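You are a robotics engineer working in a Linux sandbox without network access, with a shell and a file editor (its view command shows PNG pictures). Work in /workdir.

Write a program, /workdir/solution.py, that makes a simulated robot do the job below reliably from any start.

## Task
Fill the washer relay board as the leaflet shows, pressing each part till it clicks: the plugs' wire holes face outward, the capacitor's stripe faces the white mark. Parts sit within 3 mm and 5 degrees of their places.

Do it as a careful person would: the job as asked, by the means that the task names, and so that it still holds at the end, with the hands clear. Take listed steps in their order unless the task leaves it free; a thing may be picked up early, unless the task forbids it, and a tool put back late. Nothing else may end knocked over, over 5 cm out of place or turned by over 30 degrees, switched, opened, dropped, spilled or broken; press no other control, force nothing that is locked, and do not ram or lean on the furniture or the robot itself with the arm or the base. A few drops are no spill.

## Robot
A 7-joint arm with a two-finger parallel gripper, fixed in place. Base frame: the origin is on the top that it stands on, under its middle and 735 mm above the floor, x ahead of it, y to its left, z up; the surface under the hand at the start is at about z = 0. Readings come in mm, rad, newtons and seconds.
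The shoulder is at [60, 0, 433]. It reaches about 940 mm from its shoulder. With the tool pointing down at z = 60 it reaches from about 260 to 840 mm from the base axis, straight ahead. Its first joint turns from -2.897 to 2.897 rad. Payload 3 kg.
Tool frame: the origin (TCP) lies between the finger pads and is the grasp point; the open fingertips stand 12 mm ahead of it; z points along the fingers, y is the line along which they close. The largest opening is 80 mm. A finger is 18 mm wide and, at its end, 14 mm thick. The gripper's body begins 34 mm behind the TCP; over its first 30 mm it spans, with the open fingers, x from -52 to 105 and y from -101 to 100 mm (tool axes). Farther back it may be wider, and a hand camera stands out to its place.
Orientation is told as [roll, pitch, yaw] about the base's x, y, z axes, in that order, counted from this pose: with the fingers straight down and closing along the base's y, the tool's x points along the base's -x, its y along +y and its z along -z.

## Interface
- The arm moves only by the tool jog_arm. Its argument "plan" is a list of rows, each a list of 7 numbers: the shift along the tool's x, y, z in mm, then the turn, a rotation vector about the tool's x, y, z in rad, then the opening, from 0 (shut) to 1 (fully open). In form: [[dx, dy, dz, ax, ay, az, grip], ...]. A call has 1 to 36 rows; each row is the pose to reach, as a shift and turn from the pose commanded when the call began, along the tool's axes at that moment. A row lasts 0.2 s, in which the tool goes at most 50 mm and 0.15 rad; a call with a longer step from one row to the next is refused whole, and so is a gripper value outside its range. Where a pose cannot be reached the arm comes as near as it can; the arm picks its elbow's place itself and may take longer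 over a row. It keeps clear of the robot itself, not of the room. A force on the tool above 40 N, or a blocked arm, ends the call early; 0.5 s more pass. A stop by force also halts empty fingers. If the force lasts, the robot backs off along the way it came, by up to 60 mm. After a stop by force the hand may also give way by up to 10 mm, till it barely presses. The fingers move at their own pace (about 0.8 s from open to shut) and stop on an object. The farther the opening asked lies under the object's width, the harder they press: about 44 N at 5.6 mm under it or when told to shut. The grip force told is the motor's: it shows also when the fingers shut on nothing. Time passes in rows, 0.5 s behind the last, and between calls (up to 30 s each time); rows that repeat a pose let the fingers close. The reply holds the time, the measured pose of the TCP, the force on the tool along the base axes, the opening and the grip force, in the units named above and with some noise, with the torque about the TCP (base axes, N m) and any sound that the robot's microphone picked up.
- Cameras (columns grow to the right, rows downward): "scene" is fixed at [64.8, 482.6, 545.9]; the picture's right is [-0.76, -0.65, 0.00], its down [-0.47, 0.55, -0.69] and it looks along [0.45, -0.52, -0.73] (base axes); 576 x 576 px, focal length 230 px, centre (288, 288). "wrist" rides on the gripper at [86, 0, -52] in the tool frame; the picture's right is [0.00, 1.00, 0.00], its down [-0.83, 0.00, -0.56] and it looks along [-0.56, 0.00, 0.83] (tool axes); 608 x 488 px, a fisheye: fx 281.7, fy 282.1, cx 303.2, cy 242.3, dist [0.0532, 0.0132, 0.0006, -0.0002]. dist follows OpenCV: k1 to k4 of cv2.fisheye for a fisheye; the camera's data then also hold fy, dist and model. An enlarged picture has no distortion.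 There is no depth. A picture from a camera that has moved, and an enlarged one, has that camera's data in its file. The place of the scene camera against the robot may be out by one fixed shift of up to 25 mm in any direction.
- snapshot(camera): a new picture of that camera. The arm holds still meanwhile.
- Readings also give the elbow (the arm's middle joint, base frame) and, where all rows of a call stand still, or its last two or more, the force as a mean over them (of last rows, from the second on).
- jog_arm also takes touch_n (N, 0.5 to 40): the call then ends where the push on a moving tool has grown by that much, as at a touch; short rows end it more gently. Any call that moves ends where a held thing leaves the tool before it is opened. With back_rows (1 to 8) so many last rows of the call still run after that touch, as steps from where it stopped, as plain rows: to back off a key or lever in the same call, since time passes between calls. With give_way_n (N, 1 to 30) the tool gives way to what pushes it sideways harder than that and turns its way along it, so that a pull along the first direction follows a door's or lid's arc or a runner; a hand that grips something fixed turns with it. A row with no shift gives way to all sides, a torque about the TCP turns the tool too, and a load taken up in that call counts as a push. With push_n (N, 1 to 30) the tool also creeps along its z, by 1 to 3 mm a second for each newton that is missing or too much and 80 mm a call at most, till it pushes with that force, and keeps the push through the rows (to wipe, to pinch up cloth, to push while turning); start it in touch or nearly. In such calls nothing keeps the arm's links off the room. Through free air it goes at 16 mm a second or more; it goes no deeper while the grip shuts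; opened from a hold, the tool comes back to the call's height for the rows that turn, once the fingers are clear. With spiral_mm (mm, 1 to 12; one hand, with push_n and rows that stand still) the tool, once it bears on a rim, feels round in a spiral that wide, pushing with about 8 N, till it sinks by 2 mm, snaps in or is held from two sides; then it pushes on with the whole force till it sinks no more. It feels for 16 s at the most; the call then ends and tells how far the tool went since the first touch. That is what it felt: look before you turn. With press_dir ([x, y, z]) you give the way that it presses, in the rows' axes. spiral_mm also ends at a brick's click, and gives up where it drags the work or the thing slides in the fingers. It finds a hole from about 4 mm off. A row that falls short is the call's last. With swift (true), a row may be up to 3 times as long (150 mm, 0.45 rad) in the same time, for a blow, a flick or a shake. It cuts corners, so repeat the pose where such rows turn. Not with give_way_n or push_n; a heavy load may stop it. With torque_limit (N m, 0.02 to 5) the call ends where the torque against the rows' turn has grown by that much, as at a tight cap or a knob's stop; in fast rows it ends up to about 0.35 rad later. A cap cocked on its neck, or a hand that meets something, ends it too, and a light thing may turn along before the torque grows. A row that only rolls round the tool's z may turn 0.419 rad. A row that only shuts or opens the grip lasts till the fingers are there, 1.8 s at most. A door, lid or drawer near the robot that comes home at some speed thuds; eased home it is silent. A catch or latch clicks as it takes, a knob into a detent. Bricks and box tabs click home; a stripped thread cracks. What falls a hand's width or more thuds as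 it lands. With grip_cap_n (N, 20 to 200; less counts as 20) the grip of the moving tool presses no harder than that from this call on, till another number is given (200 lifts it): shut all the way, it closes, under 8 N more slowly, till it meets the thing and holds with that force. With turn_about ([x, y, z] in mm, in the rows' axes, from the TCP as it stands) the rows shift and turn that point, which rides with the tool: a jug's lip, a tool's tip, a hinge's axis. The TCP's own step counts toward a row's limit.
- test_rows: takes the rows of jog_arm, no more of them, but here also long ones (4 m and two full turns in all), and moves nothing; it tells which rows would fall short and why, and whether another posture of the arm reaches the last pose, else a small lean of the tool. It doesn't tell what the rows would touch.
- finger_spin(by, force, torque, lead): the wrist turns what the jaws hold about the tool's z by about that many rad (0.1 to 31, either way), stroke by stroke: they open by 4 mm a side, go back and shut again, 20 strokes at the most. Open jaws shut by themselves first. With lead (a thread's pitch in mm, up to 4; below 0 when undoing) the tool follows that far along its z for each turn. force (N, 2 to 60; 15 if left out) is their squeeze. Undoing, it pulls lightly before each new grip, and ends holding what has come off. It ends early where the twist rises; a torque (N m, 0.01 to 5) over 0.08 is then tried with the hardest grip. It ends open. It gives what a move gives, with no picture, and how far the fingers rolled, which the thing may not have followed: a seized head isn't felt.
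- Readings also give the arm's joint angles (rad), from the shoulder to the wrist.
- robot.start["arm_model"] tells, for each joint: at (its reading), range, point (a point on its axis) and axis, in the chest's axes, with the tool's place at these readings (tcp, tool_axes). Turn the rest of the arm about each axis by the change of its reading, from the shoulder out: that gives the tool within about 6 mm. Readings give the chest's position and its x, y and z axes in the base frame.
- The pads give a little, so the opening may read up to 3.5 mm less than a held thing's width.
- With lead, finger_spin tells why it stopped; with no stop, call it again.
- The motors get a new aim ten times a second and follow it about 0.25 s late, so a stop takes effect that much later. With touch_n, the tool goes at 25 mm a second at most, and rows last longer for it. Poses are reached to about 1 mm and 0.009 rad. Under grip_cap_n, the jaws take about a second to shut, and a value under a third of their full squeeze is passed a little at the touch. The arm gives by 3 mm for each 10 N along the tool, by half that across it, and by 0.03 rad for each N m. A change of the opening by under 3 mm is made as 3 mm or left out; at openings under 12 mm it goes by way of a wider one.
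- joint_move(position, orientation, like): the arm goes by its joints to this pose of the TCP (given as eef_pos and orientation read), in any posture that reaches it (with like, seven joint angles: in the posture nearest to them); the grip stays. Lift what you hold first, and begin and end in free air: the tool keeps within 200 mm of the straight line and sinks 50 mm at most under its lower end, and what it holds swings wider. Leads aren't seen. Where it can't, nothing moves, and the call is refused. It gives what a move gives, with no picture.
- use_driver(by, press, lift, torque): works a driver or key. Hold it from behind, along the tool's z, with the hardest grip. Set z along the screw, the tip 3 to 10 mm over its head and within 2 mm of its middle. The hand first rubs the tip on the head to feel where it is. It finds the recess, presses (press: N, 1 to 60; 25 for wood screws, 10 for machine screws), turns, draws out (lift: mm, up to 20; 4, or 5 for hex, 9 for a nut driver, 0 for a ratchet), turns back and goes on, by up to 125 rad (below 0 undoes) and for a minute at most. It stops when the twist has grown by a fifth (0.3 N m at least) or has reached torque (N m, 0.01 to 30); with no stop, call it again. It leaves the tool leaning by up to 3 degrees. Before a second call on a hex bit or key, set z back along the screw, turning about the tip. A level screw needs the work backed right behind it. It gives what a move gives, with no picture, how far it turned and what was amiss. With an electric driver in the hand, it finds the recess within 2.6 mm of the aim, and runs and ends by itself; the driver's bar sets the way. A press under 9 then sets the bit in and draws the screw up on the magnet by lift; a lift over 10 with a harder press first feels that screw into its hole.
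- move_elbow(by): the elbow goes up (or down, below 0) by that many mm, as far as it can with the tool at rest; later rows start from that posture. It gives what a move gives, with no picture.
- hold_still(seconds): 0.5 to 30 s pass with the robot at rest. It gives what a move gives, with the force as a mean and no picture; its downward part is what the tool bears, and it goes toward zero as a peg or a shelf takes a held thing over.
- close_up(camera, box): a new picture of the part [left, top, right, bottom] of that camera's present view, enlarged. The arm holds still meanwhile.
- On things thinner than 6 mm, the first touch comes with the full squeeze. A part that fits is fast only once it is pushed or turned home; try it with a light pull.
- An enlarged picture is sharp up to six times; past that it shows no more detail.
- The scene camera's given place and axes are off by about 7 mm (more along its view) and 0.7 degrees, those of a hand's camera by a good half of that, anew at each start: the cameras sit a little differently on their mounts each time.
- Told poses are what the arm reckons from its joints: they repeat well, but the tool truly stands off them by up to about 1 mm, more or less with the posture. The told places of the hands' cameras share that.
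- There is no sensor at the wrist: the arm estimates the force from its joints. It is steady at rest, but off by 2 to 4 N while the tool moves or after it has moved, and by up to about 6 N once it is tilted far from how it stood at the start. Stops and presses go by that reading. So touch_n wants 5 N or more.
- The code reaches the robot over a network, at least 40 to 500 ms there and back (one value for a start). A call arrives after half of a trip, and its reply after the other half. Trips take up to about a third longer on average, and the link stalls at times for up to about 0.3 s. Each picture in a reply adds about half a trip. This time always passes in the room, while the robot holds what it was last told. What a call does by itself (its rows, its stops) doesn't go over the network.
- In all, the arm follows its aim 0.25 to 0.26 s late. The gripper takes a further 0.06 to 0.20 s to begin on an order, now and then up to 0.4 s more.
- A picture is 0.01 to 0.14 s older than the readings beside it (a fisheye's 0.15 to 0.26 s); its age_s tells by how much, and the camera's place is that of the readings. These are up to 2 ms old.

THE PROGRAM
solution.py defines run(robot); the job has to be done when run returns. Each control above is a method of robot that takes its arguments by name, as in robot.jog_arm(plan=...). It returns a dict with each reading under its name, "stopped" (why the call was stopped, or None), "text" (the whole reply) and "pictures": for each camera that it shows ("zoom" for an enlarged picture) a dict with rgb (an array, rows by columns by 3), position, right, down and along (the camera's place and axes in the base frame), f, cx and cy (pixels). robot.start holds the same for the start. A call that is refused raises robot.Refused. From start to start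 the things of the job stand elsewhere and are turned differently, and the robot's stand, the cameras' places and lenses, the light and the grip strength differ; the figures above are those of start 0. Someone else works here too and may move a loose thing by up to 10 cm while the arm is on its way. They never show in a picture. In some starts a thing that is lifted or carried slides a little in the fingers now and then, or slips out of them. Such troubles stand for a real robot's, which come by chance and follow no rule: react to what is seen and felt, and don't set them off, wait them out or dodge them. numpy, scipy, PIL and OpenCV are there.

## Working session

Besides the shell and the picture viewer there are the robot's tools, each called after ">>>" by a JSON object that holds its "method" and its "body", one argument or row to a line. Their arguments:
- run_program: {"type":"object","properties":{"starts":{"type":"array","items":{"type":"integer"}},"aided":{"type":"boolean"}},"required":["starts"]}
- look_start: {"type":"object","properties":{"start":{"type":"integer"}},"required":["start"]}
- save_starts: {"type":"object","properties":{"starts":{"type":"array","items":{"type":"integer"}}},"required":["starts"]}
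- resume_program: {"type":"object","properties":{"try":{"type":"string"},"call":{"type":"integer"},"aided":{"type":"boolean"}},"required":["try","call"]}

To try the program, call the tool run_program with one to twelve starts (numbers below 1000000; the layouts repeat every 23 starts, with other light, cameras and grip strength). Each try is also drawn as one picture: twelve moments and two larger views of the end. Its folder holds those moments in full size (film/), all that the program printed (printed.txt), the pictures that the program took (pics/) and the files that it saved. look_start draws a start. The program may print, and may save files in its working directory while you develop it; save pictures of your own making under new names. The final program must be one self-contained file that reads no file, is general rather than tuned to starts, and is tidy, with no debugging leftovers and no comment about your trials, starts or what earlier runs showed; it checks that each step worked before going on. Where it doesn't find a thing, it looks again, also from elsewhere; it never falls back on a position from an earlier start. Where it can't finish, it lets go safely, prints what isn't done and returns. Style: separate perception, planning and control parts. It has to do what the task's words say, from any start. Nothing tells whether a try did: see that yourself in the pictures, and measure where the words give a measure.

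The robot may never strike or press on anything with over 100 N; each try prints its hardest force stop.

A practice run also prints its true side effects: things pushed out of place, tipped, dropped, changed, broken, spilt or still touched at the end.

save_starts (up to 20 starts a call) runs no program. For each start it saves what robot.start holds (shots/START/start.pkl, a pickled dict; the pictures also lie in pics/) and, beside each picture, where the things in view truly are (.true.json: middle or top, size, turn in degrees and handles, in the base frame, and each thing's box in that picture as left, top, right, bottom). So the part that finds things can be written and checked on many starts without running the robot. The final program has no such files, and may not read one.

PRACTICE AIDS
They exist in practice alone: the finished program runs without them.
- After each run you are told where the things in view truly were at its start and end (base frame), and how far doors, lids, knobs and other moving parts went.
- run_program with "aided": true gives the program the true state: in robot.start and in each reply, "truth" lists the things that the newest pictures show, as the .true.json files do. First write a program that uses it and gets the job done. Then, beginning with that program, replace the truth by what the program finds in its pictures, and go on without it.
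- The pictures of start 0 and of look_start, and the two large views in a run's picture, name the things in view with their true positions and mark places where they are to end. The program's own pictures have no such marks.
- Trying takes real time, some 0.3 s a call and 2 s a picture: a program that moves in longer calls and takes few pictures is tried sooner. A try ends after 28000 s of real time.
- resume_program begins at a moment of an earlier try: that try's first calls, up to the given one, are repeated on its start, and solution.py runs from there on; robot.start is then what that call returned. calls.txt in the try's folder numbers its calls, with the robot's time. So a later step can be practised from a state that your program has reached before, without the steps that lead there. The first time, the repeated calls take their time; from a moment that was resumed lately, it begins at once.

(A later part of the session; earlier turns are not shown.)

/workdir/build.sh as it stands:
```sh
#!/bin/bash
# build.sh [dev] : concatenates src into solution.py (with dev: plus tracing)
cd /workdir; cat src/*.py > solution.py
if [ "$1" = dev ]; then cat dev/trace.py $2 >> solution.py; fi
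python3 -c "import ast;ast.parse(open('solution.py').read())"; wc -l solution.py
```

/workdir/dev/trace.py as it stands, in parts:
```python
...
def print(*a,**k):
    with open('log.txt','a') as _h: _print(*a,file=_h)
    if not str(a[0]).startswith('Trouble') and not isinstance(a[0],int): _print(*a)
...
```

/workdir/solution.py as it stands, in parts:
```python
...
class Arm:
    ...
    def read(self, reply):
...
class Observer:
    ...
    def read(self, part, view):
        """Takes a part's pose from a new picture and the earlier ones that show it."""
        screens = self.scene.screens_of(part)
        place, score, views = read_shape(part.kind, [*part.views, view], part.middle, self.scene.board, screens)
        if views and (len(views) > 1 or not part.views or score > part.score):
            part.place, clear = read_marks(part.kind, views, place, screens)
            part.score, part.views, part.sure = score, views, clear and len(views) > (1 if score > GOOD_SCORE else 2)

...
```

```bash
cd /workdir && cat src/q_scene.py src/r_moves.py
```

```text
# ======================================================================================
# Planning: what is known of the bench, and from where to look at it
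# ======================================================================================

# The arm keeps to the part of the bench round the fixture. These boxes fence it in, in the fixture's first axes.
FENCE = [Box.spanning((-2000, 385, 0), (2000, 900, 2000)), Box.spanning((-1200, -2000, 0), (-610, 900, 2000)),
         Box.spanning((590, -2000, 0), (1500, 900, 260))]
UNSEEN_LEAFLET = Box.spanning((-620, 135, 0), (620, 400, 275))
SOCKET_BLOCK = Box.spanning((*-FRAME.half[:2], 0), (*FRAME.half[:2], SOCKET_TOP))


@dataclass(eq=False)
class Part:
    """A part on the bench, with the ways in which it was looked at since it last moved and the pictures that show it.

    It is seen once it has been inspected as it lies, sure if that told which way round it lies, and known once its kind
    is beyond doubt.
    """
    kind: Kind
    place: np.ndarray
    seen: bool = False
    sure: bool = False
    known: bool = False
    score: float = 0.0
    socket: Socket = None
    looks: list = field(default_factory=list)
    views: list = field(default_factory=list)
    earlier_places: list = field(default_factory=list)
    last_moved: float = 0.0
    unconfirmed: bool = False
    empty_grips: int = 0

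    def doubt(self):
        self.seen, self.sure, self.looks, self.views = False, False, [], []

    @property
    def middle(self):
        return self.place[:3, 3]

    @property
    def box(self):
        return self.kind.box.grown(0 if self.seen else 3).placed(self.place)

    @property
    def skin(self):
        return apply(self.place, part_skin(self.kind))

    @property
    def upright(self):
        return self.place[2, 2] > np.cos(5 * DEG)

    @property
    def rolls(self):
        return self.kind.round and not stands_round(self.kind, self.place)


class Scene:
    """The fixture, the parts and the other things on the bench."""

    def __init__(self, board, furniture, heaps):
        self.home, self.board, self.heaps = board, board, heaps
        self.furniture = furniture + [box.placed(board) for box in FENCE]
        self.parts = []
        self.mishaps, self.failed_pushes = [], []
        self.kept_free, self.stuck = [], []

    def loose(self, kind=None):
        return [part for part in self.parts if part.socket is None and kind in (None, part.kind)]

    def missing(self):
        return [kind for kind in KINDS
                if sum(part.kind is kind for part in self.parts) < sum(socket.kind is kind for socket in SOCKETS)]

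    def empty_sockets(self):
        return [socket for socket in SOCKETS if all(part.socket is not socket for part in self.parts)]

    def move_board(self, board):
        """Takes a new pose of the board, along with the fitted parts and the others that ride on the fixture."""
        riders = self.riders()
        for part in self.parts:
            if part.socket or part in riders:
                part.place, part.views = board @ inverse(self.board) @ part.place, []
        self.board = board

    def riders(self):
        return [part for part in self.loose() if part.skin[:, 2].min() > PLATE_TOP / 2
                and ground_under(part.middle, self.board)[0] > 0]

    def fitted_boxes(self, board):
        return [part.kind.box.placed(board @ part.socket.seat) for part in self.parts if part.socket]

    def boxes(self, without=None, give=0.0):
        return ([box.placed(self.board) for box in (PLATE, SOCKET_BLOCK)] + [part.box for part in self.parts if part is not without]
                + [box.grown(-give / 7) for box in self.furniture])

    def space(self, without=None, give=0.0):
        """What is in the hand's way. Giving makes the heaps smaller, and uses up the margin round the furniture."""
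        return Space(self.boxes(without, give), self.heaps, give, self.mishaps)

    def has_part_at(self, point, within):
        return any(np.linalg.norm((part.middle - point)[:2]) < within for part in self.parts)

    def has_room_for(self, part):
        return not self.has_part_at(part.middle, 12) and all(other.box.distance(part.skin).min() > -7 for other in self.parts)

    def is_open_ground(self, point):
        """Whether a point is clear of the heaps and the furniture, so that a part could lie there."""
        return self.heaps.distance(point) > -5 and all(box.distance(point) > 0 for box in [*self.furniture, PEDESTAL])

    def screens(self, point, without=None, within=110):
        """The parts that may hide something near a point."""
        return [part.box for part in self.parts if part is not without and np.linalg.norm(part.middle - point) < within]

    def screens_of(self, part):
        """What may hide a part: its neighbours, and the frame unless it lies in it."""
        outside = ground_under(part.middle, self.board)[0] <= PLATE_TOP
        return self.screens(part.middle, part) + [FRAME.grown(-1).placed(self.board)] * bool(outside)


@dataclass
class Sight:
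    """A way to look at a point: along a bearing and down from an elevation, with the point off the picture's middle."""
    bearing: float
    elevation: float
    distance: float
    cost: float = 0.0
    off_middle: float = 0.0

    def tool(self, point):
        ahead = turn(Z * self.bearing)
        along = ahead @ (np.cos(self.elevation), 0, -np.sin(self.elevation))
        right = ahead @ Y
        axes = np.column_stack([right, np.cross(along, right), along]) @ turn(X * self.off_middle)
        return pose(axes, point - along * self.distance) @ inverse(CAMERA_MOUNT)


BEARINGS = np.arange(0, 360, 20) * DEG


def plan_look(space, joints, opening, point, sights, load=None, targets=None, screens=()):
    """The way to the cheapest of some sights, or None. Sights from which targets are hidden cost more."""
    options = []
    for sight in sights:
        tool = sight.tool(point)
        hidden = 0.0
        if targets is not None:
            eye = apply(tool, CAMERA_MOUNT[:3, 3])
            hidden = np.any([screen.hides(targets, eye) for screen in [*screens, *BASE_BOXES]], 0).mean()
        if hidden < 0.6:
            options.append((sight.cost + 4 * hidden, tool))
    found = []
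    for cost, tool in sorted(options, key=lambda option: option[0]):
        if len(found) >= 14 and cost > min(found)[0] - 0.3:
            break
        reach = space.reach(tool, [opening], load=load) if space.hand_room(tool, opening, load, coarse=True) > 9 else None
        if reach:
            costs = reach.costs_from(joints)
            found.append((cost + costs.min(), tuple(reach.joints[costs.argmin()])))
    ways = (space.path(joints, np.array(posture), opening, load) for _, posture in sorted(found)[:5])
    return next((way for way in ways if way is not None), None)


def overhead_sights(height, before=()):
    """Ways to look down on a point, with the fingers hiding other patches than in the views before."""
    return [Sight(bearing, elevation * DEG, height + extra, (90 - elevation) / 25 + extra / 60
                  + sum(4 * max(turn(Z * bearing) @ Y @ view.told[:3, 0], 0) for view in before), -4 * DEG)
            for elevation in (90, 75, 60) for bearing in BEARINGS for extra in (0, 90)]


def board_sights(board, bearing, elevation):
    """Ways to look at the whole board from about one side, which is given in its axes."""
    return [Sight(yaw_of(board) + (bearing + swing) * DEG, (elevation + rise) * DEG, 245 + extra,
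                  abs(swing) / 20 + rise / 10 + extra / 50, 4 * DEG)
            for swing in (0, -15, 15, -35, 35) for rise in (0, 10) for extra in (0, 45)]


def profile_sights(board):
    """Ways to look across the fixture's length, from low enough to see how a heap stands beside it."""
    return [Sight(yaw_of(board) + (side + swing) * DEG, elevation * DEG, distance, abs(swing) / 15 + (elevation - 30) / 15, -4 * DEG)
            for side in (-90, 90) for swing in (0, -12, 12, -25, 25) for elevation in (30, 40, 52) for distance in (360, 290)]


def part_sights(part):
    """Ways to look at a part from near by: from above first, then aslant and from other sides than before."""
    sights = []
    for elevation, bearing, distance in itertools.product((78, 60, 45, 35), BEARINGS, (170, 220)):
        along = turn(Z * bearing) @ (np.cos(elevation * DEG), 0, -np.sin(elevation * DEG))
        cost = (distance - 170) / 70 + sum(6 * max(along @ old - 0.72, 0) / 0.28 for old in part.looks)
        if not part.views:
            cost += (78 - elevation) / 22
        else:
            wanted = part.place[:3, 1 if abs(part.place[2, 2]) > 0.7 else 2]
            cost += abs(elevation - 45) / 25 + (len(part.views) < 3) * 1.5 * (1 - abs(unit(along * (1, 1, 0)) @ wanted))
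        sights.append(Sight(bearing, elevation * DEG, distance, cost, -4 * DEG if elevation < 70 else 6 * DEG))
    return sights


# ======================================================================================
# Planning: grips, and where to put a part
# ======================================================================================

PAD = grid(spaced(-8, 8, 1.6), [0], spaced(-4, 11.2, 1.6))
FITTING_TILTS = np.array([0, -12, 12, -22, 22, -30, 30, 38]) * DEG
GIVES = (0, 14, 30, 50)
TILT_LIMITS = (-30 * DEG, 46 * DEG)


@dataclass
class Move:
    """Taking a part, and bringing it to a socket or to a place on the bench."""
    part: Part
    take: Reach
    bring: Reach
    way: list
    socket: Socket = None
    rests: np.ndarray = None

    def __post_init__(self):
        self.held = inverse(self.take.tool) @ self.part.place


def tool_pose(point, closing, tilt, tip, back=0.0):
    """A tool that closes along a bearing, is tilted about that line, and has its fingers' lowest edge at a height.

    A tilt above zero raises the camera. The tool stands over the point, or back from it towards the wrist.
    """
    axes = turn(Z * (closing - np.pi / 2)) @ TOOL_DOWN @ turn(Y * tilt)
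    height = tip + FINGERTIP * np.cos(tilt) + 9 * abs(np.sin(tilt))
    return pose(axes, point * (1, 1, 0) + Z * height - back * np.sign(tilt) * turn(Z * closing) @ Y)


def pad_share(kind, held):
    """The share of a pad that bears on a held part."""
    points = apply(inverse(held), PAD)
    inside = kind.box.distance(points) < 0
    if kind.round and abs(held[1, 2]) < 0.7:
        return 2.5 * np.mean(inside & (np.linalg.norm(points[:, :2], axis=1) < 3))
    return inside.mean()


def span_between_pads(kind, held):
    """From where to where a part reaches along the line on which the fingers close."""
    points = apply(held, part_skin(kind, 1.5))
    across = points[np.abs(points[:, 0]) < max(12, np.abs(points[:, 0]).min() + 3), 1]
    return across.min(), across.max()


def width_of(kind, held):
    return np.ptp(span_between_pads(kind, held))


def nearest_face(kind, place, way):
    """The normal of that face of a placed part which looks most nearly along a way."""
    shares = way @ place[:3, :3]
    if kind.round and abs(shares[2]) < 0.7:
        return unit(way - shares[2] * place[:3, 2])
    axis = np.abs(shares).argmax()
    return place[:3, axis] * np.sign(shares[axis])


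def squeezed(kind, held):
    """How a part lies in the tool's frame once the pads have centred it and turned a face their way."""
    return pose(turn_between(nearest_face(kind, held, Y), Y) @ held[:3, :3], held[:3, 3] * (1, 0, 1))


def gripped(kind, held, opening):
    """How a part lies in the tool's frame if the pads have stopped on it at an opening, or None if that can't be."""
    centred = held[:3, 3] * (1, 0, 1)
    trials = (between(squeezed(kind, held), pose(held[:3, :3], centred), share) for share in (0, 0.25, 0.5, 0.75, 1))
    return next((trial for trial in trials if fits_the_jaws(kind, trial, opening)), None)


def fits_the_jaws(kind, held, opening):
    return -4.0 < opening - width_of(kind, held) < 2.0


def load_of(kind, held):
    return apply(held, part_skin(kind, 5.0))


def taking(space, part, tool, play=(14, 10, 7)):
    """How to take a part with the tool at a pose, or None."""
    held = inverse(tool) @ part.place
    tips = apply(tool, finger_points(20))[:, 2].min()
    width = width_of(part.kind, held)
    if space.hand_room(tool, width + 2) < -FINGER_MARGIN:
        return None
    return space.reach(tool, [width + extra for extra in play], part.skin[:, 2].max() - tips + 14, load_of(part.kind, held))


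def connect(space, part, joints, opening, pairs):
    """The cheapest pair of reaches between which the arm can carry a part, and the way to the first; or None."""
    options = []
    for cost, take, bring in pairs:
        costs = take.costs_from(joints)[:, None] + bring.costs_from(take.joints)
        first, second = np.unravel_index(costs.argmin(), costs.shape)
        options.append((cost + costs.min(), take, bring, take.joints[first], bring.joints[second]))
    around = space.including([part.box])
    for _, take, bring, first, second in sorted(options, key=lambda option: option[0])[:4]:
        held = inverse(take.tool) @ part.place
        way = around.path(joints, first, take.opening)
        if way is not None and space.path(first, second, width_of(part.kind, held), load_of(part.kind, held)) is not None:
            return take, bring, way
    return None


def seating_reaches(space, board, socket):
    """The ways for the hand to hold a part in its socket, with a cost for each; the simplest come first."""
    seat, kind = board @ socket.seat, socket.kind
    closings = np.arange(0, 360, 30 if kind.round else 90) * DEG
    for tilt, closing in itertools.product(FITTING_TILTS, closings):
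        for clearance in (3, 7, 11):
            tool = tool_pose(seat[:3, 3], yaw_of(seat) + closing, tilt, SOCKET_TOP + clearance)
            held = inverse(tool) @ seat
            share = pad_share(kind, held)
            width = width_of(kind, held)
            reach = share > 0.22 and space.reach(tool, (width + 9, width + 5), 36, load_of(kind, held), upright=True)
            if reach:
                yield abs(tilt) / (11 * DEG) + max(0.6 - share, 0) * 2 + 0.3 * abs(np.sin(closing)), reach
                break


def nearest_seat(board, socket, place):
    """Of the poses in which a part may sit in its socket, the nearest to a given one."""
    seat = board @ socket.seat
    spin = yaw_of(inverse(seat) @ place)
    return seat @ flat_pose(0, 0, 0 if socket.kind.keyed else spin if socket.kind.round else spin - wrap(spin, np.pi))


def fitting_pairs(scene, space, part, socket, seatings):
    """Pairs of reaches that take an upright part as it stands and hold it in its socket."""
    standing = flat_pose(*part.middle[:2], yaw_of(part.place), part.middle[2])
    spins = [0] if part.kind.keyed else np.arange(0, 360, 30 if part.kind.round else 180) * DEG
    for (cost, bring), spin in itertools.product(seatings, spins):
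        tool = standing @ flat_pose(0, 0, spin) @ inverse(scene.board @ socket.seat) @ bring.tool
        take = taking(space, part, tool)
        if take:
            yield cost, take, bring


def plan_fitting(scene, space, part, socket, seatings, joints, opening):
    pairs = list(itertools.islice(fitting_pairs(scene, space, part, socket, seatings), 14))
    found = connect(space, part, joints, opening, pairs)
    return found and Move(part, *found, socket=socket)


def free_places(scene, part):
    """Points on the bench or the plate with room round them, the handiest first."""
    places = []
    others = [box for box in scene.boxes(part)[1:]] + [STAND.grown((0, 0, 90))]
    for point in apply(scene.home, grid(np.arange(-375, 376, 30), np.arange(-240, 271, 30), [0])):
        ground, step_distance = ground_under(point, scene.board)
        point[2] = ground
        room = min(scene.heaps.distance(point), *(box.distance(point) for box in others))
        radius = np.linalg.norm(point[:2] - SHOULDER[:2])
        swept = (ground == 0 or part.kind.round) and any(PLATE.placed(board).distance(point) < 62 for board in scene.kept_free)
        if step_distance > 36 and room > 42 and 220 < radius < 680 and not swept:
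            errand = np.linalg.norm(point - part.middle) + 0.7 * np.linalg.norm(point - scene.board[:3, 3])
            places.append((errand / 330 + max(140 - room, 0) / 45 + abs(radius - 420) / 400, point))
    return [point for _, point in sorted(places, key=lambda place: place[0])]


def tipping_angle(kind, rotation, way):
    """How far a part that rests with a rotation can be tipped along a level way before it falls over."""
    return np.arctan2(np.abs(way @ rotation) @ kind.half, depth_below(kind, rotation))


def tumbling_grips(part):
    """Tilted grips after which a level turn of the wrist sets the part down a quarter turn nearer to upright.

    Gives a cost, the tool's pose, and its tilt on setting down.
    """
    ground = part.skin[:, 2].min()
    if abs(part.place[2, 2]) < 0.5:
        sides = [part.place[:3, 2]]
    else:
        sides = [part.place[:3, axis] * sign for axis in (1, 0) for sign in (1, -1)]
    for side in sides:
        bearing = np.arctan2(side[1], side[0])
        turned = turn(np.cross(unit(side * (1, 1, 0)), Z) * np.pi / 2) @ part.place[:3, :3]
        most = tipping_angle(part.kind, turned, side)
        for tilt, lean, back, tip in itertools.product(np.array([46, 42, -30, -26]) * DEG, np.array([13, 17, 21]) * DEG,
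                                                       (1, 3, 5, 7), (1.8, 4, 10.8)):
            last = tilt - np.sign(tilt) * (np.pi / 2 - lean)
            if lean < 0.62 * most and TILT_LIMITS[0] - 0.02 < last < TILT_LIMITS[1] + 0.02:
                tool = tool_pose(part.middle, bearing + np.sign(tilt) * np.pi / 2, tilt, ground + tip, back)
                share = pad_share(part.kind, inverse(tool) @ part.place)
                if share > 0.17 and can_set_down(part, tool, last):
                    yield 3 * (0.6 - share) + 2 * lean / most, tool, last


def carrying_grips(part):
    """Grips that take a part as it lies; those that are out of line with it swing it round as they shut."""
    skin = part.skin
    flat = [axis for axis in part.place[:3, :3].T if abs(axis[2]) < 0.75]
    aligned = [np.arctan2(axis[1], axis[0]) + turned for axis in flat for turned in (0, np.pi)]
    low, high = skin[:, 2].min(), skin[:, 2].max()
    tips = sorted({max(low, 0) + 2.2, *(tip for tip in (PLATE_TOP + 1.6, SOCKET_TOP + 1.6, high - 9, high - 5) if tip > low + 4)})
    for closing in aligned + list(np.arange(0, 360, 12) * DEG):
        askew = 0 if stands_round(part.kind, part.place) else min(abs(wrap(closing - other)) for other in aligned)
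        offsets = (0, 6, -6, 11, -11) if askew < 7 * DEG else [0]
        for tilt, tip, offset in itertools.product(np.array([0, 14, -14, 28, -27, 40]) * DEG, tips, offsets):
            tool = tool_pose(part.middle + turn(Z * closing) @ Y * offset, closing, tilt, tip)
            tool = tool @ pose(None, Y * np.mean(span_between_pads(part.kind, inverse(tool) @ part.place)))
            share = pad_share(part.kind, inverse(tool) @ part.place)
            if share > 0.08:
                yield 4 * max(0.45 - share, 0) + askew / (14 * DEG) + abs(tilt) / (25 * DEG) + abs(offset) / 10, tool, tilt


def lane_grips(part, board):
    """Grips along the lanes between the sockets, for a part that has fallen on the board; they may catch just a corner."""
    if ground_under(part.middle, board)[0] > PLATE_TOP:
        high = part.skin[:, 2].max()
        for bearing, offset, tip in itertools.product(np.arange(0, 360, 90), np.arange(-12, 13, 1.5), (SOCKET_TOP + 1.6, high - 6)):
            closing = yaw_of(board) + bearing * DEG
            tool = tool_pose(part.middle + turn(Z * closing) @ Y * offset, closing, 0, tip)
            tool = tool @ pose(None, Y * np.mean(span_between_pads(part.kind, inverse(tool) @ part.place)))
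            share = pad_share(part.kind, inverse(tool) @ part.place)
            if share > 0.05:
                yield 3 + 4 * max(0.45 - share, 0) + abs(offset) / 10, tool, 0


def setting_down(kind, held, tilt, point, closing):
    """The tool's pose at which a held part touches the ground at a point."""
    tool = tool_pose(np.zeros(3), closing, tilt, 0)
    return shifted(tool, point - (*(tool @ held)[:2, 3], apply(tool @ held, part_skin(kind))[:, 2].min()))


def can_set_down(part, tool, tilt):
    """Whether the hand stays off the ground when it sets a part down again at a tilt."""
    trial = setting_down(part.kind, inverse(tool) @ part.place, tilt, np.zeros(3), 0)
    return tilt == 0 or apply(trial, np.concatenate([finger_points(20), BODY_POINTS]))[:, 2].min() > 1.5


def coming_to_rest(kind, place):
    """The pose into which a part falls that is let go while it touches the ground."""
    righting = turn_between(nearest_face(kind, place, Z), Z)
    skin = apply(place, part_skin(kind))
    ground = skin[:, 2].min()
    pivot = skin[skin[:, 2] < ground + 0.3].mean(0)
    middle = pivot + righting @ (place[:3, 3] - pivot)
    return pose(righting @ place[:3, :3], (*middle[:2], ground + depth_below(kind, righting @ place[:3, :3])))


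def setting_reaches(scene, space, part, held, tilt, closing, wanted):
    """Ways to set a held part down at a tilt of the tool such that it is wanted where it comes to rest."""
    width, load = width_of(part.kind, held), load_of(part.kind, held)
    for point in free_places(scene, part)[:40]:
        count = 0
        for swing in sorted(np.arange(-180, 180, 30) * DEG, key=abs):
            tool = setting_down(part.kind, held, tilt, point, closing + swing)
            rests = coming_to_rest(part.kind, tool @ held)
            reach = space.reach(tool, (width + 16, width + 10), 42, load)
            if reach and reach.costs.min() < 1.5 and wanted(Part(part.kind, rests, seen=True)):
                yield reach, rests
                count += 1
                if count == 3:
                    break


def emergency_reaches(scene, part, held, tool):
    """A few ways to set a held part down on the face that is nearest to looking down."""
    up = nearest_face(part.kind, tool @ held, Z) @ tool[:3, :3]
    tilt = np.clip(np.arctan2(up[0], -up[2]), *TILT_LIMITS)
    closing, space = np.arctan2(tool[1, 1], tool[0, 1]), scene.space(give=14)
    found = itertools.chain(*(setting_reaches(scene, space, part, held, angle, closing, lambda _: True) for angle in (tilt, 0)))
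    return [reach for reach, _ in itertools.islice(found, 0, 9, 3)]


def feasible_grips(space, part, grips):
    """Those of some grips that the hand has room for and can set down again: a cost, the reach and the later tilt."""
    for cost, tool, tilt in sorted(grips, key=lambda grip: grip[0] + space.reluctance(grip[1])):
        take = taking(space, part, tool)
        if take and can_set_down(part, tool, tilt):
            yield cost + take.costs.min(), take, tilt


def plan_setting(scene, space, part, grips, wanted, joints, opening):
    """A move with one of some grips to a free place, or None."""
    grips = sorted(itertools.islice(feasible_grips(space, part, grips), 24), key=lambda grip: grip[0])
    for _, take, tilt in grips[:2] + grips[3::6]:
        held, closing = inverse(take.tool) @ part.place, np.arctan2(take.tool[1, 1], take.tool[0, 1])
        options = list(itertools.islice(setting_reaches(scene, space, part, held, tilt, closing, wanted), 6))
        found = connect(space, part, joints, opening, [(0.08 * rank, take, reach) for rank, (reach, _) in enumerate(options)])
        if found:
            return Move(part, *found, rests=next(rests for reach, rests in options if reach is found[1]))
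    return None


def plan_move(scene, part, socket, joints, opening):
    """The next move that brings a part nearer to its socket, or just onto free ground if there is none; or None.

    The heaps have to give only where nothing else will do. A move that gains less is preferred to an awkward one.
    """
    awkward = []
    for give in GIVES:
        space = scene.space(part, give)
        seatings = list(itertools.islice(seating_reaches(space, scene.board, socket), 12)) if socket else []

        def wanted(resting):
            if any(gap(resting.place, place) @ np.array([1, 45]) < 20 for place in [part.place, *part.earlier_places]):
                return False
            if resting.upright:
                return not socket or any(fitting_pairs(scene, space, resting, socket, seatings[:4]))
            grips = sorted(tumbling_grips(resting), key=lambda grip: grip[0])[:8]
            return any(taking(space, resting, tool) for _, tool, _ in grips)

        def moves():
            if part.upright and part.sure and socket:
                yield plan_fitting(scene, space, part, socket, seatings, joints, opening)
            elif not part.upright and lean_of(part.kind, part.place) < 5 * DEG:
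                yield plan_setting(scene, space, part, tumbling_grips(part), wanted, joints, opening)
            yield plan_setting(scene, space, part, [*carrying_grips(part), *lane_grips(part, scene.board)], wanted, joints, opening)

        for move in filter(None, moves()):
            if move.take.costs.min() < 1.9:
                return move
            awkward.append((move.take.costs.min() + give / 20 + 0.3 * len(awkward), move))
    return min(awkward, key=lambda entry: entry[0], default=(0, None))[1]
```

```bash
cd /workdir && cat src/s_slides.py; cat dev/trace.py; python3 -m pyflakes --version 2>/dev/null
```

```text
# ======================================================================================
# Planning: pushing the fixture, or a part, where the hand has no room
# ======================================================================================

SLIDE_STEP, MOST_STEPS, PUSH_GAP, NUDGE_GAP = 10.0, 36, 7.0, 2.5
PUSH_TILTS = np.array([0, -14, 14, -26, 28, 38]) * DEG
STAND_SHADOW = STAND.grown((0, 0, 300))
# At these distances from the stand, the hand can take a part with its narrow side to it, and turned any way.
ELBOW_ROOM, FULL_ROOM = 62.0, 125.0
PLATE_EDGE = Wire.drawn(rectangle(*2 * PLATE.half[:2]), PLATE_TOP / 2, 16).points
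# The outline of the room that the upright hand takes over the sockets, in the board's axes.
HAND_SHADOW = Wire.drawn([(176, 64), (-174, 64), (-174, -68), (-86, -68), (-86, -94), (86, -94), (86, -68), (176, -68)],
                         0, 12).points


def pushing_tools(foot, way, top, tilt):
    """Poses at which the shut fingertips touch a thing to push it along a way, given a point at its foot and its height."""
    for closing in np.array([0, 180, 90, 270, 30, 60, 120, 150, 210, 240, 300, 330]) * DEG:
        tool = tool_pose(np.zeros(3), np.arctan2(way[1], way[0]) + np.pi / 2 + closing, tilt, foot[2] + 3.2)
        tips = apply(tool, finger_points(0))
        tips = tips[tips[:, 2] < top + 2]
        ahead = tips @ way
        yield shifted(tool, (foot - tips[ahead > ahead.max() - 1].mean(0)) * (1, 1, 0))


def nudges(space, part):
    """Ways to shove a part along the ground with the shut fingertips: a cost, the reach and the part's shift."""
    skin, around = part.skin, space.including([part.box])
    least = min(space.room(skin + Z), 0) - 0.5
    faces = [unit(axis * (side, side, 0)) for axis in part.place[:3, :3].T for side in (1, -1) if abs(axis[2]) < 0.75]
    faces = faces[-2:] if part.rolls else faces
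    for way in faces + [turn(Z * bearing) @ X for bearing in np.arange(0, 360, 30) * DEG]:
        askew = 0 if stands_round(part.kind, part.place) else 1 - max(way @ face for face in faces)
        foot = (part.middle + way * ((skin - part.middle) @ way).min()) * (1, 1, 0) + Z * max(skin[:, 2].min(), 0)
        tools = (tool for tilt in PUSH_TILTS for tool in pushing_tools(foot, way, skin[:, 2].max(), tilt))
        reaches = filter(None, (around.reach(shifted(tool, -way * NUDGE_GAP), [0], 36) for tool in tools))
        for reach in itertools.islice(reaches, 4):
            for length in np.arange(6, 61, 6):
                if (space.room(skin + Z + way * length) < least
                        or space.hand_room(shifted(reach.tool, way * (length + NUDGE_GAP)), 0) < 0):
                    break
                if length % 12 == 0:
                    yield reach.costs.min() + 6 * askew + length / 60, reach, way * length


def plan_nudge(scene, part):
    """The reach and the shift of a nudge after which the hand can take a part, or None."""
    space, options, grip_costs = scene.space(part, GIVES[1]), [], {}
    for cost, reach, shift in sorted(nudges(space, part), key=lambda nudge: nudge[0])[:60]:
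        if shift.tobytes() not in grip_costs:
            moved = Part(part.kind, shifted(part.place, shift), seen=True)
            grips = itertools.islice(feasible_grips(space, moved, carrying_grips(moved)), 6)
            grip_costs[shift.tobytes()] = np.mean(([grip[0] for grip in grips] + [9] * 6)[:6])
        if grip_costs[shift.tobytes()] < 9:
            options.append((cost + grip_costs[shift.tobytes()], reach, shift))
    return min(options, key=lambda option: option[0])[1:] if options else None


class Stroke:
    """A push square on a side of the plate or the frame, given by a point at its foot, its inward normal and its height.

    Pushed sideways off its middle, the long plate swings about a point near its far end.
    """

    def __init__(self, contact, inward, top):
        self.contact, self.inward, self.top = contact, inward, top
        lever = contact[0] * inward[1]
        step = pose(None, inward * SLIDE_STEP)
        if lever:
            pivot = -X * (np.sign(contact[0]) * PLATE.half[0] + 4000 / contact[0])
            swing = turn(Z * np.sign(lever) * SLIDE_STEP / np.linalg.norm(contact - pivot))
            step = pose(swing, pivot - swing @ pivot)
        self.course = np.array([np.linalg.matrix_power(step, count) for count in range(MOST_STEPS + 1)])
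        self.trouble = 0.7 + (1.0 + np.arange(MOST_STEPS + 1) / 4) * abs(inward[0]) + np.arange(MOST_STEPS + 1) / 25


STROKES = [Stroke(side * axis * (axis @ box.half) + across * place + Z * foot, -side * axis, 2 * box.half[2])
           for box, foot, axis, across, places in ((PLATE, 0, Y, X, np.arange(-315, 316, 35)), (PLATE, 0, X, Y, [0]),
                                                   (FRAME, PLATE_TOP, X, Y, [0, 45]))
           for side in (-1, 1) for place in places if abs(place) != 35]


@dataclass
class Push:
    """A stroke through some poses of the board, the tool's pose on the board, and the way down to it."""
    stroke: Stroke
    boards: np.ndarray
    tool: np.ndarray
    reach: Reach
    in_the_way: list


def carried(boards, points):
    """Points that are given in the board's axes, for each of many poses of the board."""
    return np.einsum("bij,nj->bni", boards[:, :3, :3], np.reshape(points, (-1, 3))) + boards[:, None, :3, 3]


def furniture_distance(scene, points):
    return np.min([box.distance(points) for box in scene.furniture], 0)


def plate_rooms(scene, boards):
    """For each of many poses, the plate's room to spare from the heaps, the furniture and the robot's pedestal."""
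    edge = carried(boards, PLATE_EDGE)
    return np.stack([scene.heaps.distance(edge + Z * 10) + 9, furniture_distance(scene, edge) - 14,
                     np.linalg.norm(edge[..., :2], axis=-1) - PEDESTAL.half[0] - 22], -1).min(1)


def free_courses(scene, board, strokes):
    """The strokes that the hand may come at, each with its poses from a given one on till the plate meets something."""
    least = np.minimum(plate_rooms(scene, np.array([board, scene.home])).min(0) - (8, 1, 1), 0)
    for stroke in strokes:
        fingers = apply(board, stroke.contact - 16 * stroke.inward)
        if (STAND_SHADOW.distance(fingers) > 20 and scene.heaps.distance(fingers) > 18
                and sum(np.linalg.norm(tool[:3, 3] - fingers) < 30 for tool in scene.failed_pushes) < 2):
            boards = board @ stroke.course
            yield stroke, boards[np.logical_and.accumulate((plate_rooms(scene, boards) >= least).all(1))]


def swept_parts(scene, boards, within):
    """The parts on the bench that the plate comes near on its way through some poses."""
    riders = scene.riders()
    return [part for part in scene.loose() if part not in riders
            and any(PLATE.distance(apply(inverse(board), part.skin[::3])).min() < within for board in boards)]


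def pushing(scene, stroke, boards, give):
    """How the hand can push the board through some poses once some parts are cleared away, or None."""
    riders, swept = scene.riders(), swept_parts(scene, boards[1:], -1.5)
    fingers = apply(boards[0], stroke.contact - 16 * stroke.inward)
    in_the_way = [part for part in scene.loose() if part not in scene.stuck and (
        part.rolls if part in riders else part in swept or part.box.distance(fingers) < 28)]
    resting = scene.furniture + [part.box for part in scene.loose() if part not in riders + in_the_way]
    moving = [PLATE, SOCKET_BLOCK] + [part.box.placed(inverse(scene.board)) for part in scene.parts if part.socket or part in riders]
    around = Space([box.grown(5) for box in resting], scene.heaps, give, scene.failed_pushes)
    space = around.including([box.placed(boards[0]) for box in moving])

    def goes_through(tool, joints):
        for board in boards[::-3][::-1]:
            before, joints = joints, around.nearest_posture(board @ tool, joints) if around.hand_room(board @ tool, 0) > 0 else None
            if joints is None or np.abs(joints - before).max() > 0.45:
                return False
        return True

    for tilt in PUSH_TILTS:
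        pushes = [Push(stroke, boards, tool, space.reach(boards[0] @ shifted(tool, -stroke.inward * PUSH_GAP), [0], 36), in_the_way)
                  for tool in pushing_tools(stroke.contact, stroke.inward, stroke.top, tilt)]
        for push in sorted((push for push in pushes if push.reach), key=lambda push: round(push.reach.costs.min(), 1))[:4]:
            if push.reach.costs.min() < 2.2 and goes_through(push.tool, push.reach.joints[push.reach.costs.argmin()]):
                return push
    return None


@dataclass
class Slide:
    """Some strokes with the poses that each takes the board through, their trouble, and the grief left after them."""
    legs: list
    trouble: float
    grief: float

    @property
    def cost(self):
        return self.trouble + self.grief


def longer_slides(scene, grief, slide, strokes, lengths):
    """The slides that are a stroke longer than a given one: for each stroke the best length, and some others."""
    for stroke, boards in free_courses(scene, slide.legs[-1][1][-1] if slide.legs else scene.board, strokes):
        griefs = grief(boards)
        for count in {np.argmin(stroke.trouble[:len(boards)] + griefs), *lengths}:
            if 0 < count < len(boards):
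                yield Slide([*slide.legs, (stroke, boards[:count + 1])], slide.trouble + stroke.trouble[count], griefs[count])


def plan_slide(scene, grief, give, earlier=()):
    """The pushes, three at most, that lessen a grief, told for many poses of the board, most beyond their own trouble.

    What is left of an earlier plan, as strokes and their lengths, is kept to unless another plan is clearly better.
    """
    found = {}

    def pushes(slide):
        for stroke, boards in slide.legs:
            start, key = (stroke, boards[0].tobytes()), (stroke, boards.tobytes())
            if start not in found:
                found[start] = pushing(scene, stroke, boards[:2], give)
            if key not in found:
                found[key] = found[start] and pushing(scene, stroke, boards, give)
            if not found[key]:
                return None
        return [found[stroke, boards.tobytes()] for stroke, boards in slide.legs]

    def feasible(slides, limit, apart):
        ends = []
        for slide in sorted(slides, key=lambda slide: slide.cost):
            end = slide.legs[-1][1][-1]
            if slide.trouble < limit and all(gap(end, other) @ np.array([1, 250]) > apart for other in ends) and pushes(slide):
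                ends.append(end)
                yield slide

    def search(stages, best, handicap, apart):
        slides = [Slide([], handicap, np.inf)]
        for strokes, lengths, width in stages:
            longer = [new for slide in slides if slide.trouble + 1 < best.cost
                      for new in longer_slides(scene, grief, slide, strokes, lengths)]
            slides = list(itertools.islice(feasible(longer, best.cost, apart), width))
            best = min([best, *slides], key=lambda slide: slide.cost)
        return best

    staying = Slide([], 0.0, grief(scene.board[None])[0])
    kept = search([([stroke], range(count - 2, count + 3), 9) for stroke, count in earlier], staying, 0, 0)
    fresh = [(STROKES, (2, 4, 7, 11, 16, 23), 90), (STROKES, (3, 7), 30), (STROKES, (), 1)]
    return pushes(search(fresh, kept, 1.0 * bool(kept.legs), 14))


def lack_of_room(scene, urgency, stuck=None, wanted=ELBOW_ROOM):
    """A grief: how much the stand and the furniture cramp the sockets and the parts on the plate.

    A stuck part counts most, and wants a distance of its own from the stand.
    """
    riders = scene.riders()
    middles = [apply(inverse(scene.board), part.middle) for part in riders]
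    weights = np.array([8 if part is stuck else 0.5 for part in riders])
    rooms = np.array([wanted if part is stuck else ELBOW_ROOM for part in riders])

    def grief(boards):
        points = carried(boards, middles)
        cramped = np.maximum(rooms - STAND_SHADOW.distance(points), 0) / 30 + np.maximum(75 - furniture_distance(scene, points), 0) / 50
        overlap = np.maximum(8 - STAND_SHADOW.distance(carried(boards, HAND_SHADOW)).min(1), 0)
        return urgency * (overlap / 8 + cramped @ weights)
    return grief


def out_of_place(scene):
    """A grief: how far the fixture is from where it stood at first."""
    def grief(boards):
        marks = np.outer((-170, 170), X)
        offsets = carried(boards, marks) - apply(scene.home, marks)
        return np.maximum(np.sqrt((offsets ** 2).sum(-1).mean(-1)) - 8, 0) / 8
    return grief


def can_be_filled(scene):
    """Whether the hand has room to fill each empty socket when its turn comes."""
    fixture = [box.placed(scene.board) for box in (PLATE, SOCKET_BLOCK)] + scene.furniture
    for socket in scene.empty_sockets():
        fitted = [other.kind.box.placed(scene.board @ other.seat) for other in SOCKETS[:SOCKETS.index(socket)]]
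        if not any(seating_reaches(Space(fixture + fitted, scene.heaps, 35), scene.board, socket)):
            return False
    return True


# ---------------------------------------------------------------- DEV TRACE
import pickle, time, io
np.set_printoptions(precision=2, suppress=True, linewidth=200)
class _D: n=0; log=[]; things=[]; t0=time.time(); arm=None; scene=None
_print=print
def print(*a,**k):
    with open('log.txt','a') as _h: _print(*a,file=_h)
    if not str(a[0]).startswith('Trouble') and not isinstance(a[0],int): _print(*a)
def _p(*a): print(_D.n,*a)
def _f(a,d=1): return '('+' '.join(f'{x:.{d}f}' for x in np.ravel(a))+')'
def _pp(T): return _f(T[:3,3])+f' tilt {np.degrees(np.arccos(np.clip(T[2,2],-1,1))):.0f} yaw {np.degrees(yaw_of(T)):.1f}'
def _dd(A,B): E=inverse(A)@B; return _f(E[:3,3])+_f(np.degrees(turn_vector(E[:3,:3])))
def _truth(p):
    if not _D.things: return ''
    t=min(_D.things,key=lambda t:np.linalg.norm(np.subtract(t['centre'],p)))
    return f" | true {t['name'][:9]} d{_f(np.subtract(p,t['centre']))} tilt {t['tilt']} yaw {t['yaw']}"
class _Proxy:
    def __init__(s,r): s.r=r; s.start=r.start; s.Refused=r.Refused
    def __getattr__(s,n):
        def call(**k):
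            try: r=getattr(s.r,n)(**k)
            except s.Refused as e: _p('    REFUSED',n,str(e)[:60],_f(_D.obs.arm.joints,2),'>',_f(k.get('like',[0]),2),_f(k.get('position',[0]),0)); raise
            _D.n+=1
            t=r.get('truth'); t=t['things'] if isinstance(t,dict) else t
            if t: _D.things=[x for x in t if 'size' in x and max(x['size'])<40]
            if n in('jog_arm','joint_move') and (r.get('stopped') or r.get('heard') or 'touch_n' in k and k['touch_n']>15):
                _p('   ',n,{a:k[a] for a in k if a in('touch_n','push_n')},r['eef_pos'],'F',r['force'],'w',r['gripper_width'],(r.get('stopped') or '').split(';')[0][-60:],r.get('heard') or '',r.get('the tool went since the first touch') or '')
            return r
        return call
_vi=View.__init__
def _vinit(s,*a): _vi(s,*a); s.n=_D.n
View.__init__=_vinit
View.__getstate__=lambda s:{k:v for k,v in vars(s).items() if k not in('rgb','layers')}
def _plain(x):
    if isinstance(x,View): return ('View',x.__getstate__()|{'lens':(x.lens.error,x.lens.balance)})
    if isinstance(x,Kind): return ('Kind',KINDS.index(x))
    if isinstance(x,Box): return ('Box',x.frame,x.half)
    if isinstance(x,Socket): return ('Socket',SOCKETS.index(x))
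    if isinstance(x,Part): return ('Part',{k:_plain(v) for k,v in vars(x).items()})
    if isinstance(x,(list,tuple)): return [_plain(y) for y in x]
    return x if isinstance(x,(np.ndarray,int,float,str,bool,np.floating,np.bool_)) else None
def _wrap(name,show,keep=True):
    f=globals()[name]
    def g(*a,**k):
        t=time.time(); pa=_plain(a) if keep else None; r=f(*a,**k); s=show(r,*a,**k)
        if keep: _D.log.append((_D.n,name,pa,_plain(r)))
        if s: _p(name,s,f'[{time.time()-t:.0f}s]'*(time.time()-t>3))
        return r
    globals()[name]=g
_wrap('fit_board',lambda r,v,g,*a,**k:f'{r[1]:.2f} {_dd(g,r[0])}')
_wrap('calibrate',lambda r,*a:f'{_f(r[0],3)} {_pp(r[1])} worst {r[2]:.2f}')
_wrap('find_leaflet',lambda r,*a:'None' if r is None else _pp(r))
_wrap('read_shape',lambda r,k,vs,*a:f'{k.name} v{[v.n for v in r[2]]}/{vs[-1].n} {r[1]:.2f} {_pp(r[0])}' if r[1]>.4 else f'{k.name} {r[1]:.2f}')
_wrap('read_marks',lambda r,*a:'')
_wrap('relocate',lambda r,k,v,T,*a:f'{k.name} {r[1]:.2f} d{_f(r[0][:3,3]-T[:3,3])} {np.degrees(gap(T,r[0])[1]):.1f}')
_wrap('locate_held',lambda r,k,v,T:f'{k.name} {r[1]:.2f} d{_f(r[0][:3,3]-T[:3,3])}{_f(np.degrees(turn_vector(r[0][:3,:3]@T[:3,:3].T)))}'+_truth(apply(v.tool,r[0][:3,3])))
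_wrap('face_stripe',lambda r,vs,T,*a:f'{r[1]:.2f} turned {np.degrees(gap(T,r[0])[1]):.0f} yaw {np.degrees(yaw_of(r[0])):.0f}')
_wrap('orient',lambda r,k,vs,*a:'' if len(vs)<2 or min(r[1:])>.3 else f'{k.name} {r[1]:.2f} {r[2]:.2f}')
_wrap('locate',lambda r,*a,**k:'')
_wrap('find_spots',lambda r,*a:'')
def _tilt(T): return f'{np.degrees(np.arcsin(T[2,0])):.0f}'
def _sm(m,scene,part,socket,q,w):
    _D.log.append((_D.n,'scene',dict(home=scene.home,board=scene.board,furniture=_plain(scene.furniture),parts=_plain(scene.parts),failed=list(scene.mishaps),pushes=list(scene.failed_pushes),kept=list(scene.kept_free),part=scene.parts.index(part),socket=_plain(socket),q=q,w=w),None))
    return f'== {socket.name if socket else "-"} {part.kind.name} '+('NONE' if not m else f'{"FIT" if m.socket else "SET"} tilt {_tilt(m.take.tool)}>{_tilt(m.bring.tool)} open {m.take.opening:.0f} to {_f(m.bring.tool[:3,3],0)}')
_wrap('plan_move',_sm,False)
def _wm(cls,name,show):
    f=getattr(cls,name)
    def g(s,*a,**k):
        r=f(s,*a,**k); t=show(r,s,*a,**k)
        if t: _p(name,t)
        return r
    setattr(cls,name,g)
_wm(Observer,'scan',lambda r,s,*a,**k:' '.join(f'{p.kind.name[:6]}:{p.score:.2f}{_f(p.middle[:2],0)}' for p in s.sightings if p.score>.55))
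_wm(Observer,'inspect',lambda r,s,p:f'{p.kind.name} {"LOST " if p not in s.scene.parts else ""}{"SURE" if p.sure else "unsure"} {len(p.views)}/{len(p.looks)} {p.score:.2f} {_pp(p.place)}'+(_truth(p.middle) if not p.last_moved else ''))
_wrap('gripped',lambda r,k,h,w:f'{k.name} w {w} expect {width_of(k,squeezed(k,h)):.1f}..{width_of(k,h):.1f} FAIL' if r is None else '',False)
_wm(Observer,'finds_seated',lambda r,s,p,k:f'{r}'+_truth(p.middle))
def _rel(S): E=inverse(S.home)@S.board; return f'({E[0,3]:.0f},{E[1,3]:.0f},{np.degrees(yaw_of(E)):.1f})'
_wm(Observer,'measure_board',lambda r,s:'stroke-> '+_rel(s.scene))
def _sl(r,scene,g,*a):
    _D.log.append((_D.n,'scene',dict(home=scene.home,board=scene.board,furniture=_plain(scene.furniture),parts=_plain(scene.parts),failed=list(scene.mishaps),pushes=list(scene.failed_pushes),kept=list(scene.kept_free),part=0,socket=None,q=None,w=0),None))
    return f'{[(*x.stroke.contact[:2].astype(int).tolist(),len(x.boards)*10-10,_tilt(x.reach.tool)) for x in r]} grief {g(scene.board[None])[0]:.1f}'
_wrap('plan_slide',_sl,False)
_wrap('plan_nudge',lambda r,s,p:f'stroke {p.kind.name} '+('NONE' if not r else f'{_f(r[1])} tilt {_tilt(r[0].tool)}'),False)
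_wm(Observer,'go_look',lambda r,s,sp,P,*a,**k:'' if r else f'NO WAY to {_f(P,0)} from {_f(s.arm.joints,3)} w {s.arm.opening} hand {sp.hand_room(s.arm.tool,s.arm.opening):.0f} arm {sp.arm_room(s.arm.joints):.0f}')
_wm(Hand,'press',lambda r,s,T:f'{r:.1f} off {_f((s.arm.tool-T)[:2,3])}')
_at=Fitter.attempt
def _attempt(s,f,*a):
    def g(*a):
        try: return f(*a)
        except Blocked: raise
        except Exception: print(__import__('traceback').format_exc()); raise
    return _at(s,g,*a)
Fitter.attempt=_attempt
_run=run
def run(robot):
    oi=Observer.__init__
    def ni(s,arm): oi(s,arm); _D.obs=s
    Observer.__init__=ni
    try: _run(_Proxy(robot))
    except Exception:
        print(__import__('traceback').format_exc())
    finally:
        H=_D.obs.scene and _D.obs.scene.heaps
        S=_D.obs.scene
        if S: _D.log.append((_D.n,'scene',dict(home=S.home,board=S.board,furniture=_plain(S.furniture),parts=_plain(S.parts),failed=[],kept=[],part=0,socket=None,q=None,w=0),None))
        pickle.dump(dict(log=_D.log,wide=_plain(_D.obs.wide_views),heaps=H and (H.to_map,H.distances<0)),open('trace.pkl','wb')); _p('real',round(time.time()-_D.t0),'cpu',round(time.process_time()),'robot',_D.obs.arm.reply['t'],'MB',__import__('resource').getrusage(0).ru_maxrss//1024)
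```

```bash
cd /workdir && ./build.sh && python3 - <<'E'
import ast,re,collections
src=open('solution.py').read()
t=ast.parse(src)
names=collections.Counter(); attrs=collections.Counter()
for n in ast.walk(t):
    if isinstance(n,ast.Name) and isinstance(n.ctx,ast.Load): names[n.id]+=1
    if isinstance(n,ast.Attribute) and isinstance(n.ctx,ast.Load): attrs[n.attr]+=1
for n in t.body:
    if isinstance(n,(ast.FunctionDef,ast.ClassDef)) and not names[n.name]: print('unused',n.name)
    if isinstance(n,ast.Assign):
        for x in ast.walk(n.targets[0]):
            if isinstance(x,ast.Name) and not names[x.id]: print('unused const',x.id)
    if isinstance(n,ast.ClassDef):
        for m in n.body:
            if isinstance(m,ast.FunctionDef) and not attrs[m.name] and not m.name.startswith('__'): print('unused meth',n.name,m.name)
            if isinstance(m,ast.AnnAssign) and not attrs[m.target.id]: print('unused field',n.name,m.target.id)
for n in ast.walk(t):
    if isinstance(n,ast.Attribute) and isinstance(n.ctx,ast.Store) and not attrs[n.attr]: print('unused attr',n.attr,n.lineno)
    if isinstance(n,ast.FunctionDef):
        loaded={x.id for x in ast.walk(n) if isinstance(x,ast.Name) and isinstance(x.ctx,ast.Load)}
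        stored={x.id for x in ast.walk(n) if isinstance(x,ast.Name) and isinstance(x.ctx,ast.Store)}|{a.arg for a in n.args.args}
        u=stored-loaded-{'_','self'}
        if u: print('unused local',n.name,u)
        g={b.name for b in t.body if isinstance(b,(ast.FunctionDef,ast.ClassDef))}
        if stored&g: print('shadows',n.name,stored&g)
L=[len(l) for l in src.splitlines()]
print(sum(l>120 for l in L),sum(l>130 for l in L),max(L))
for i,l in enumerate(src.splitlines()):
    if len(l)>125: print(i+1,len(l),l.strip()[:60])
E
grep -n "nudge(" solution.py; grep -n "\.rests\|rests=" solution.py dev/trace.py dev/t_*.py
```

```text
3068 solution.py
unused meth Box corners
unused field Socket step
unused field Move rests
unused run
shadows heap_footprints {'patch'}
shadows carve_heap {'patch'}
unused local connect {'opening'}
shadows __init__ {'patch'}
shadows nudge {'nudge'}
unused attr force 2320
49 14 140
939 131 leaning += [roughly(turn(hinge * angle * DEG) @ rotation, PL
1237 131 merits = sum(sample(layer, view.pixels(tried)) * view.covers
1243 135 fine = [search(place, grid(spaced(-24, 24, 4), spaced(-16, 1
1256 130 """The patches of ground that are covered by large things wh
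1259 126 colours = [(tints(seen), shown & (seen.max(-1) > 0.3 * np.me
1311 131 return self.distances[tuple(np.clip(cells[..., axis], 0, siz
1612 132 return ([box.placed(self.board) for box in (PLATE, SOCKET_BL
1623 126 return not self.has_part_at(part.middle, 12) and all(other.b
1698 133 return [Sight(yaw_of(board) + (side + swing) * DEG, elevatio
1699 126 for side in (-90, 90) for swing in (0, -12, 12, -25, 25) for
1875 127 swept = (ground == 0 or part.kind.round) and any(PLATE.place
1917 130 tips = sorted({max(low, 0) + 2.2, *(tip for tip in (PLATE_TO
1933 132 for bearing, offset, tip in itertools.product(np.arange(0, 3
1985 128 found = itertools.chain(*(setting_reaches(scene, space, part
2003 126 found = connect(space, part, joints, opening, [(0.08 * rank,
2032 132 yield plan_setting(scene, space, part, [*carrying_grips(part
2174 133 moving = [PLATE, SOCKET_BLOCK] + [part.box.placed(inverse(sc
2180 132 before, joints = joints, around.nearest_posture(board @ tool
2186 132 pushes = [Push(stroke, boards, tool, space.reach(boards[0] @
2212 126 yield Slide([*slide.legs, (stroke, boards[:count + 1])], sli
2237 127 if slide.trouble < limit and all(gap(end, other) @ np.array(
2268 136 cramped = np.maximum(rooms - STAND_SHADOW.distance(points), 
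2380 127 self.read(self.robot.joint_move(position=tool[:3, 3].tolist(
2470 133 if self.go_look(ABOVE_THE_BENCH, point, [Sight(swing * DEG, 
2498 130 if PLATE.placed(scene.board).distance(edge) < 110 and self.g
2543 128 views = [view for view in near if view.covers(view.pixels(ar
2583 140 for part in self.adopt(sorted((part for part in self.rejecte
327:def nudge(change):
353:        return self.told @ nudge(self.lens.error)
662:        return start @ nudge(values) @ pose(None, -Z * SOCKET_TOP), view.camera
684:        board = start @ nudge(values[6:])
685:        rows = [(view.pixels(apply(board, marks), view.told @ nudge(values[:6])) - pixels).ravel()
690:    board = start @ nudge(values[6:])
2086:def plan_nudge(scene, part):
2407:        middle = np.clip(wide.pixels(point, camera @ nudge(self.lens.error)), half, size - half)
2862:    def nudge(self, part, reach, shift):
3019:                or self.nudge(part) or self.draw_out(part, FULL_ROOM)):
3023:    def nudge(self, part):
3025:        nudge = plan_nudge(self.scene, part)
3027:            self.hand.nudge(part, *nudge)
solution.py:2005:            return Move(part, *found, rests=next(rests for reach, rests in options if reach is found[1]))
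dev/t_plan.py:14:            flip=abs(m.rests[2,2]-p.place[2,2])>.7 and lean_of(p.kind,p.place)<.09
dev/t_plan.py:15:            row+=('F' if flip else 'M')+desc(m.take.tool)+','; p.place=m.rests
dev/t_stress.py:28:        if m: row+='M'; part.earlier_places.append(part.place); part.place=m.rests; continue
dev/t_stress.py:34:            if m: row+='m' if o is part else 'o'; o.place=m.rests; break
```

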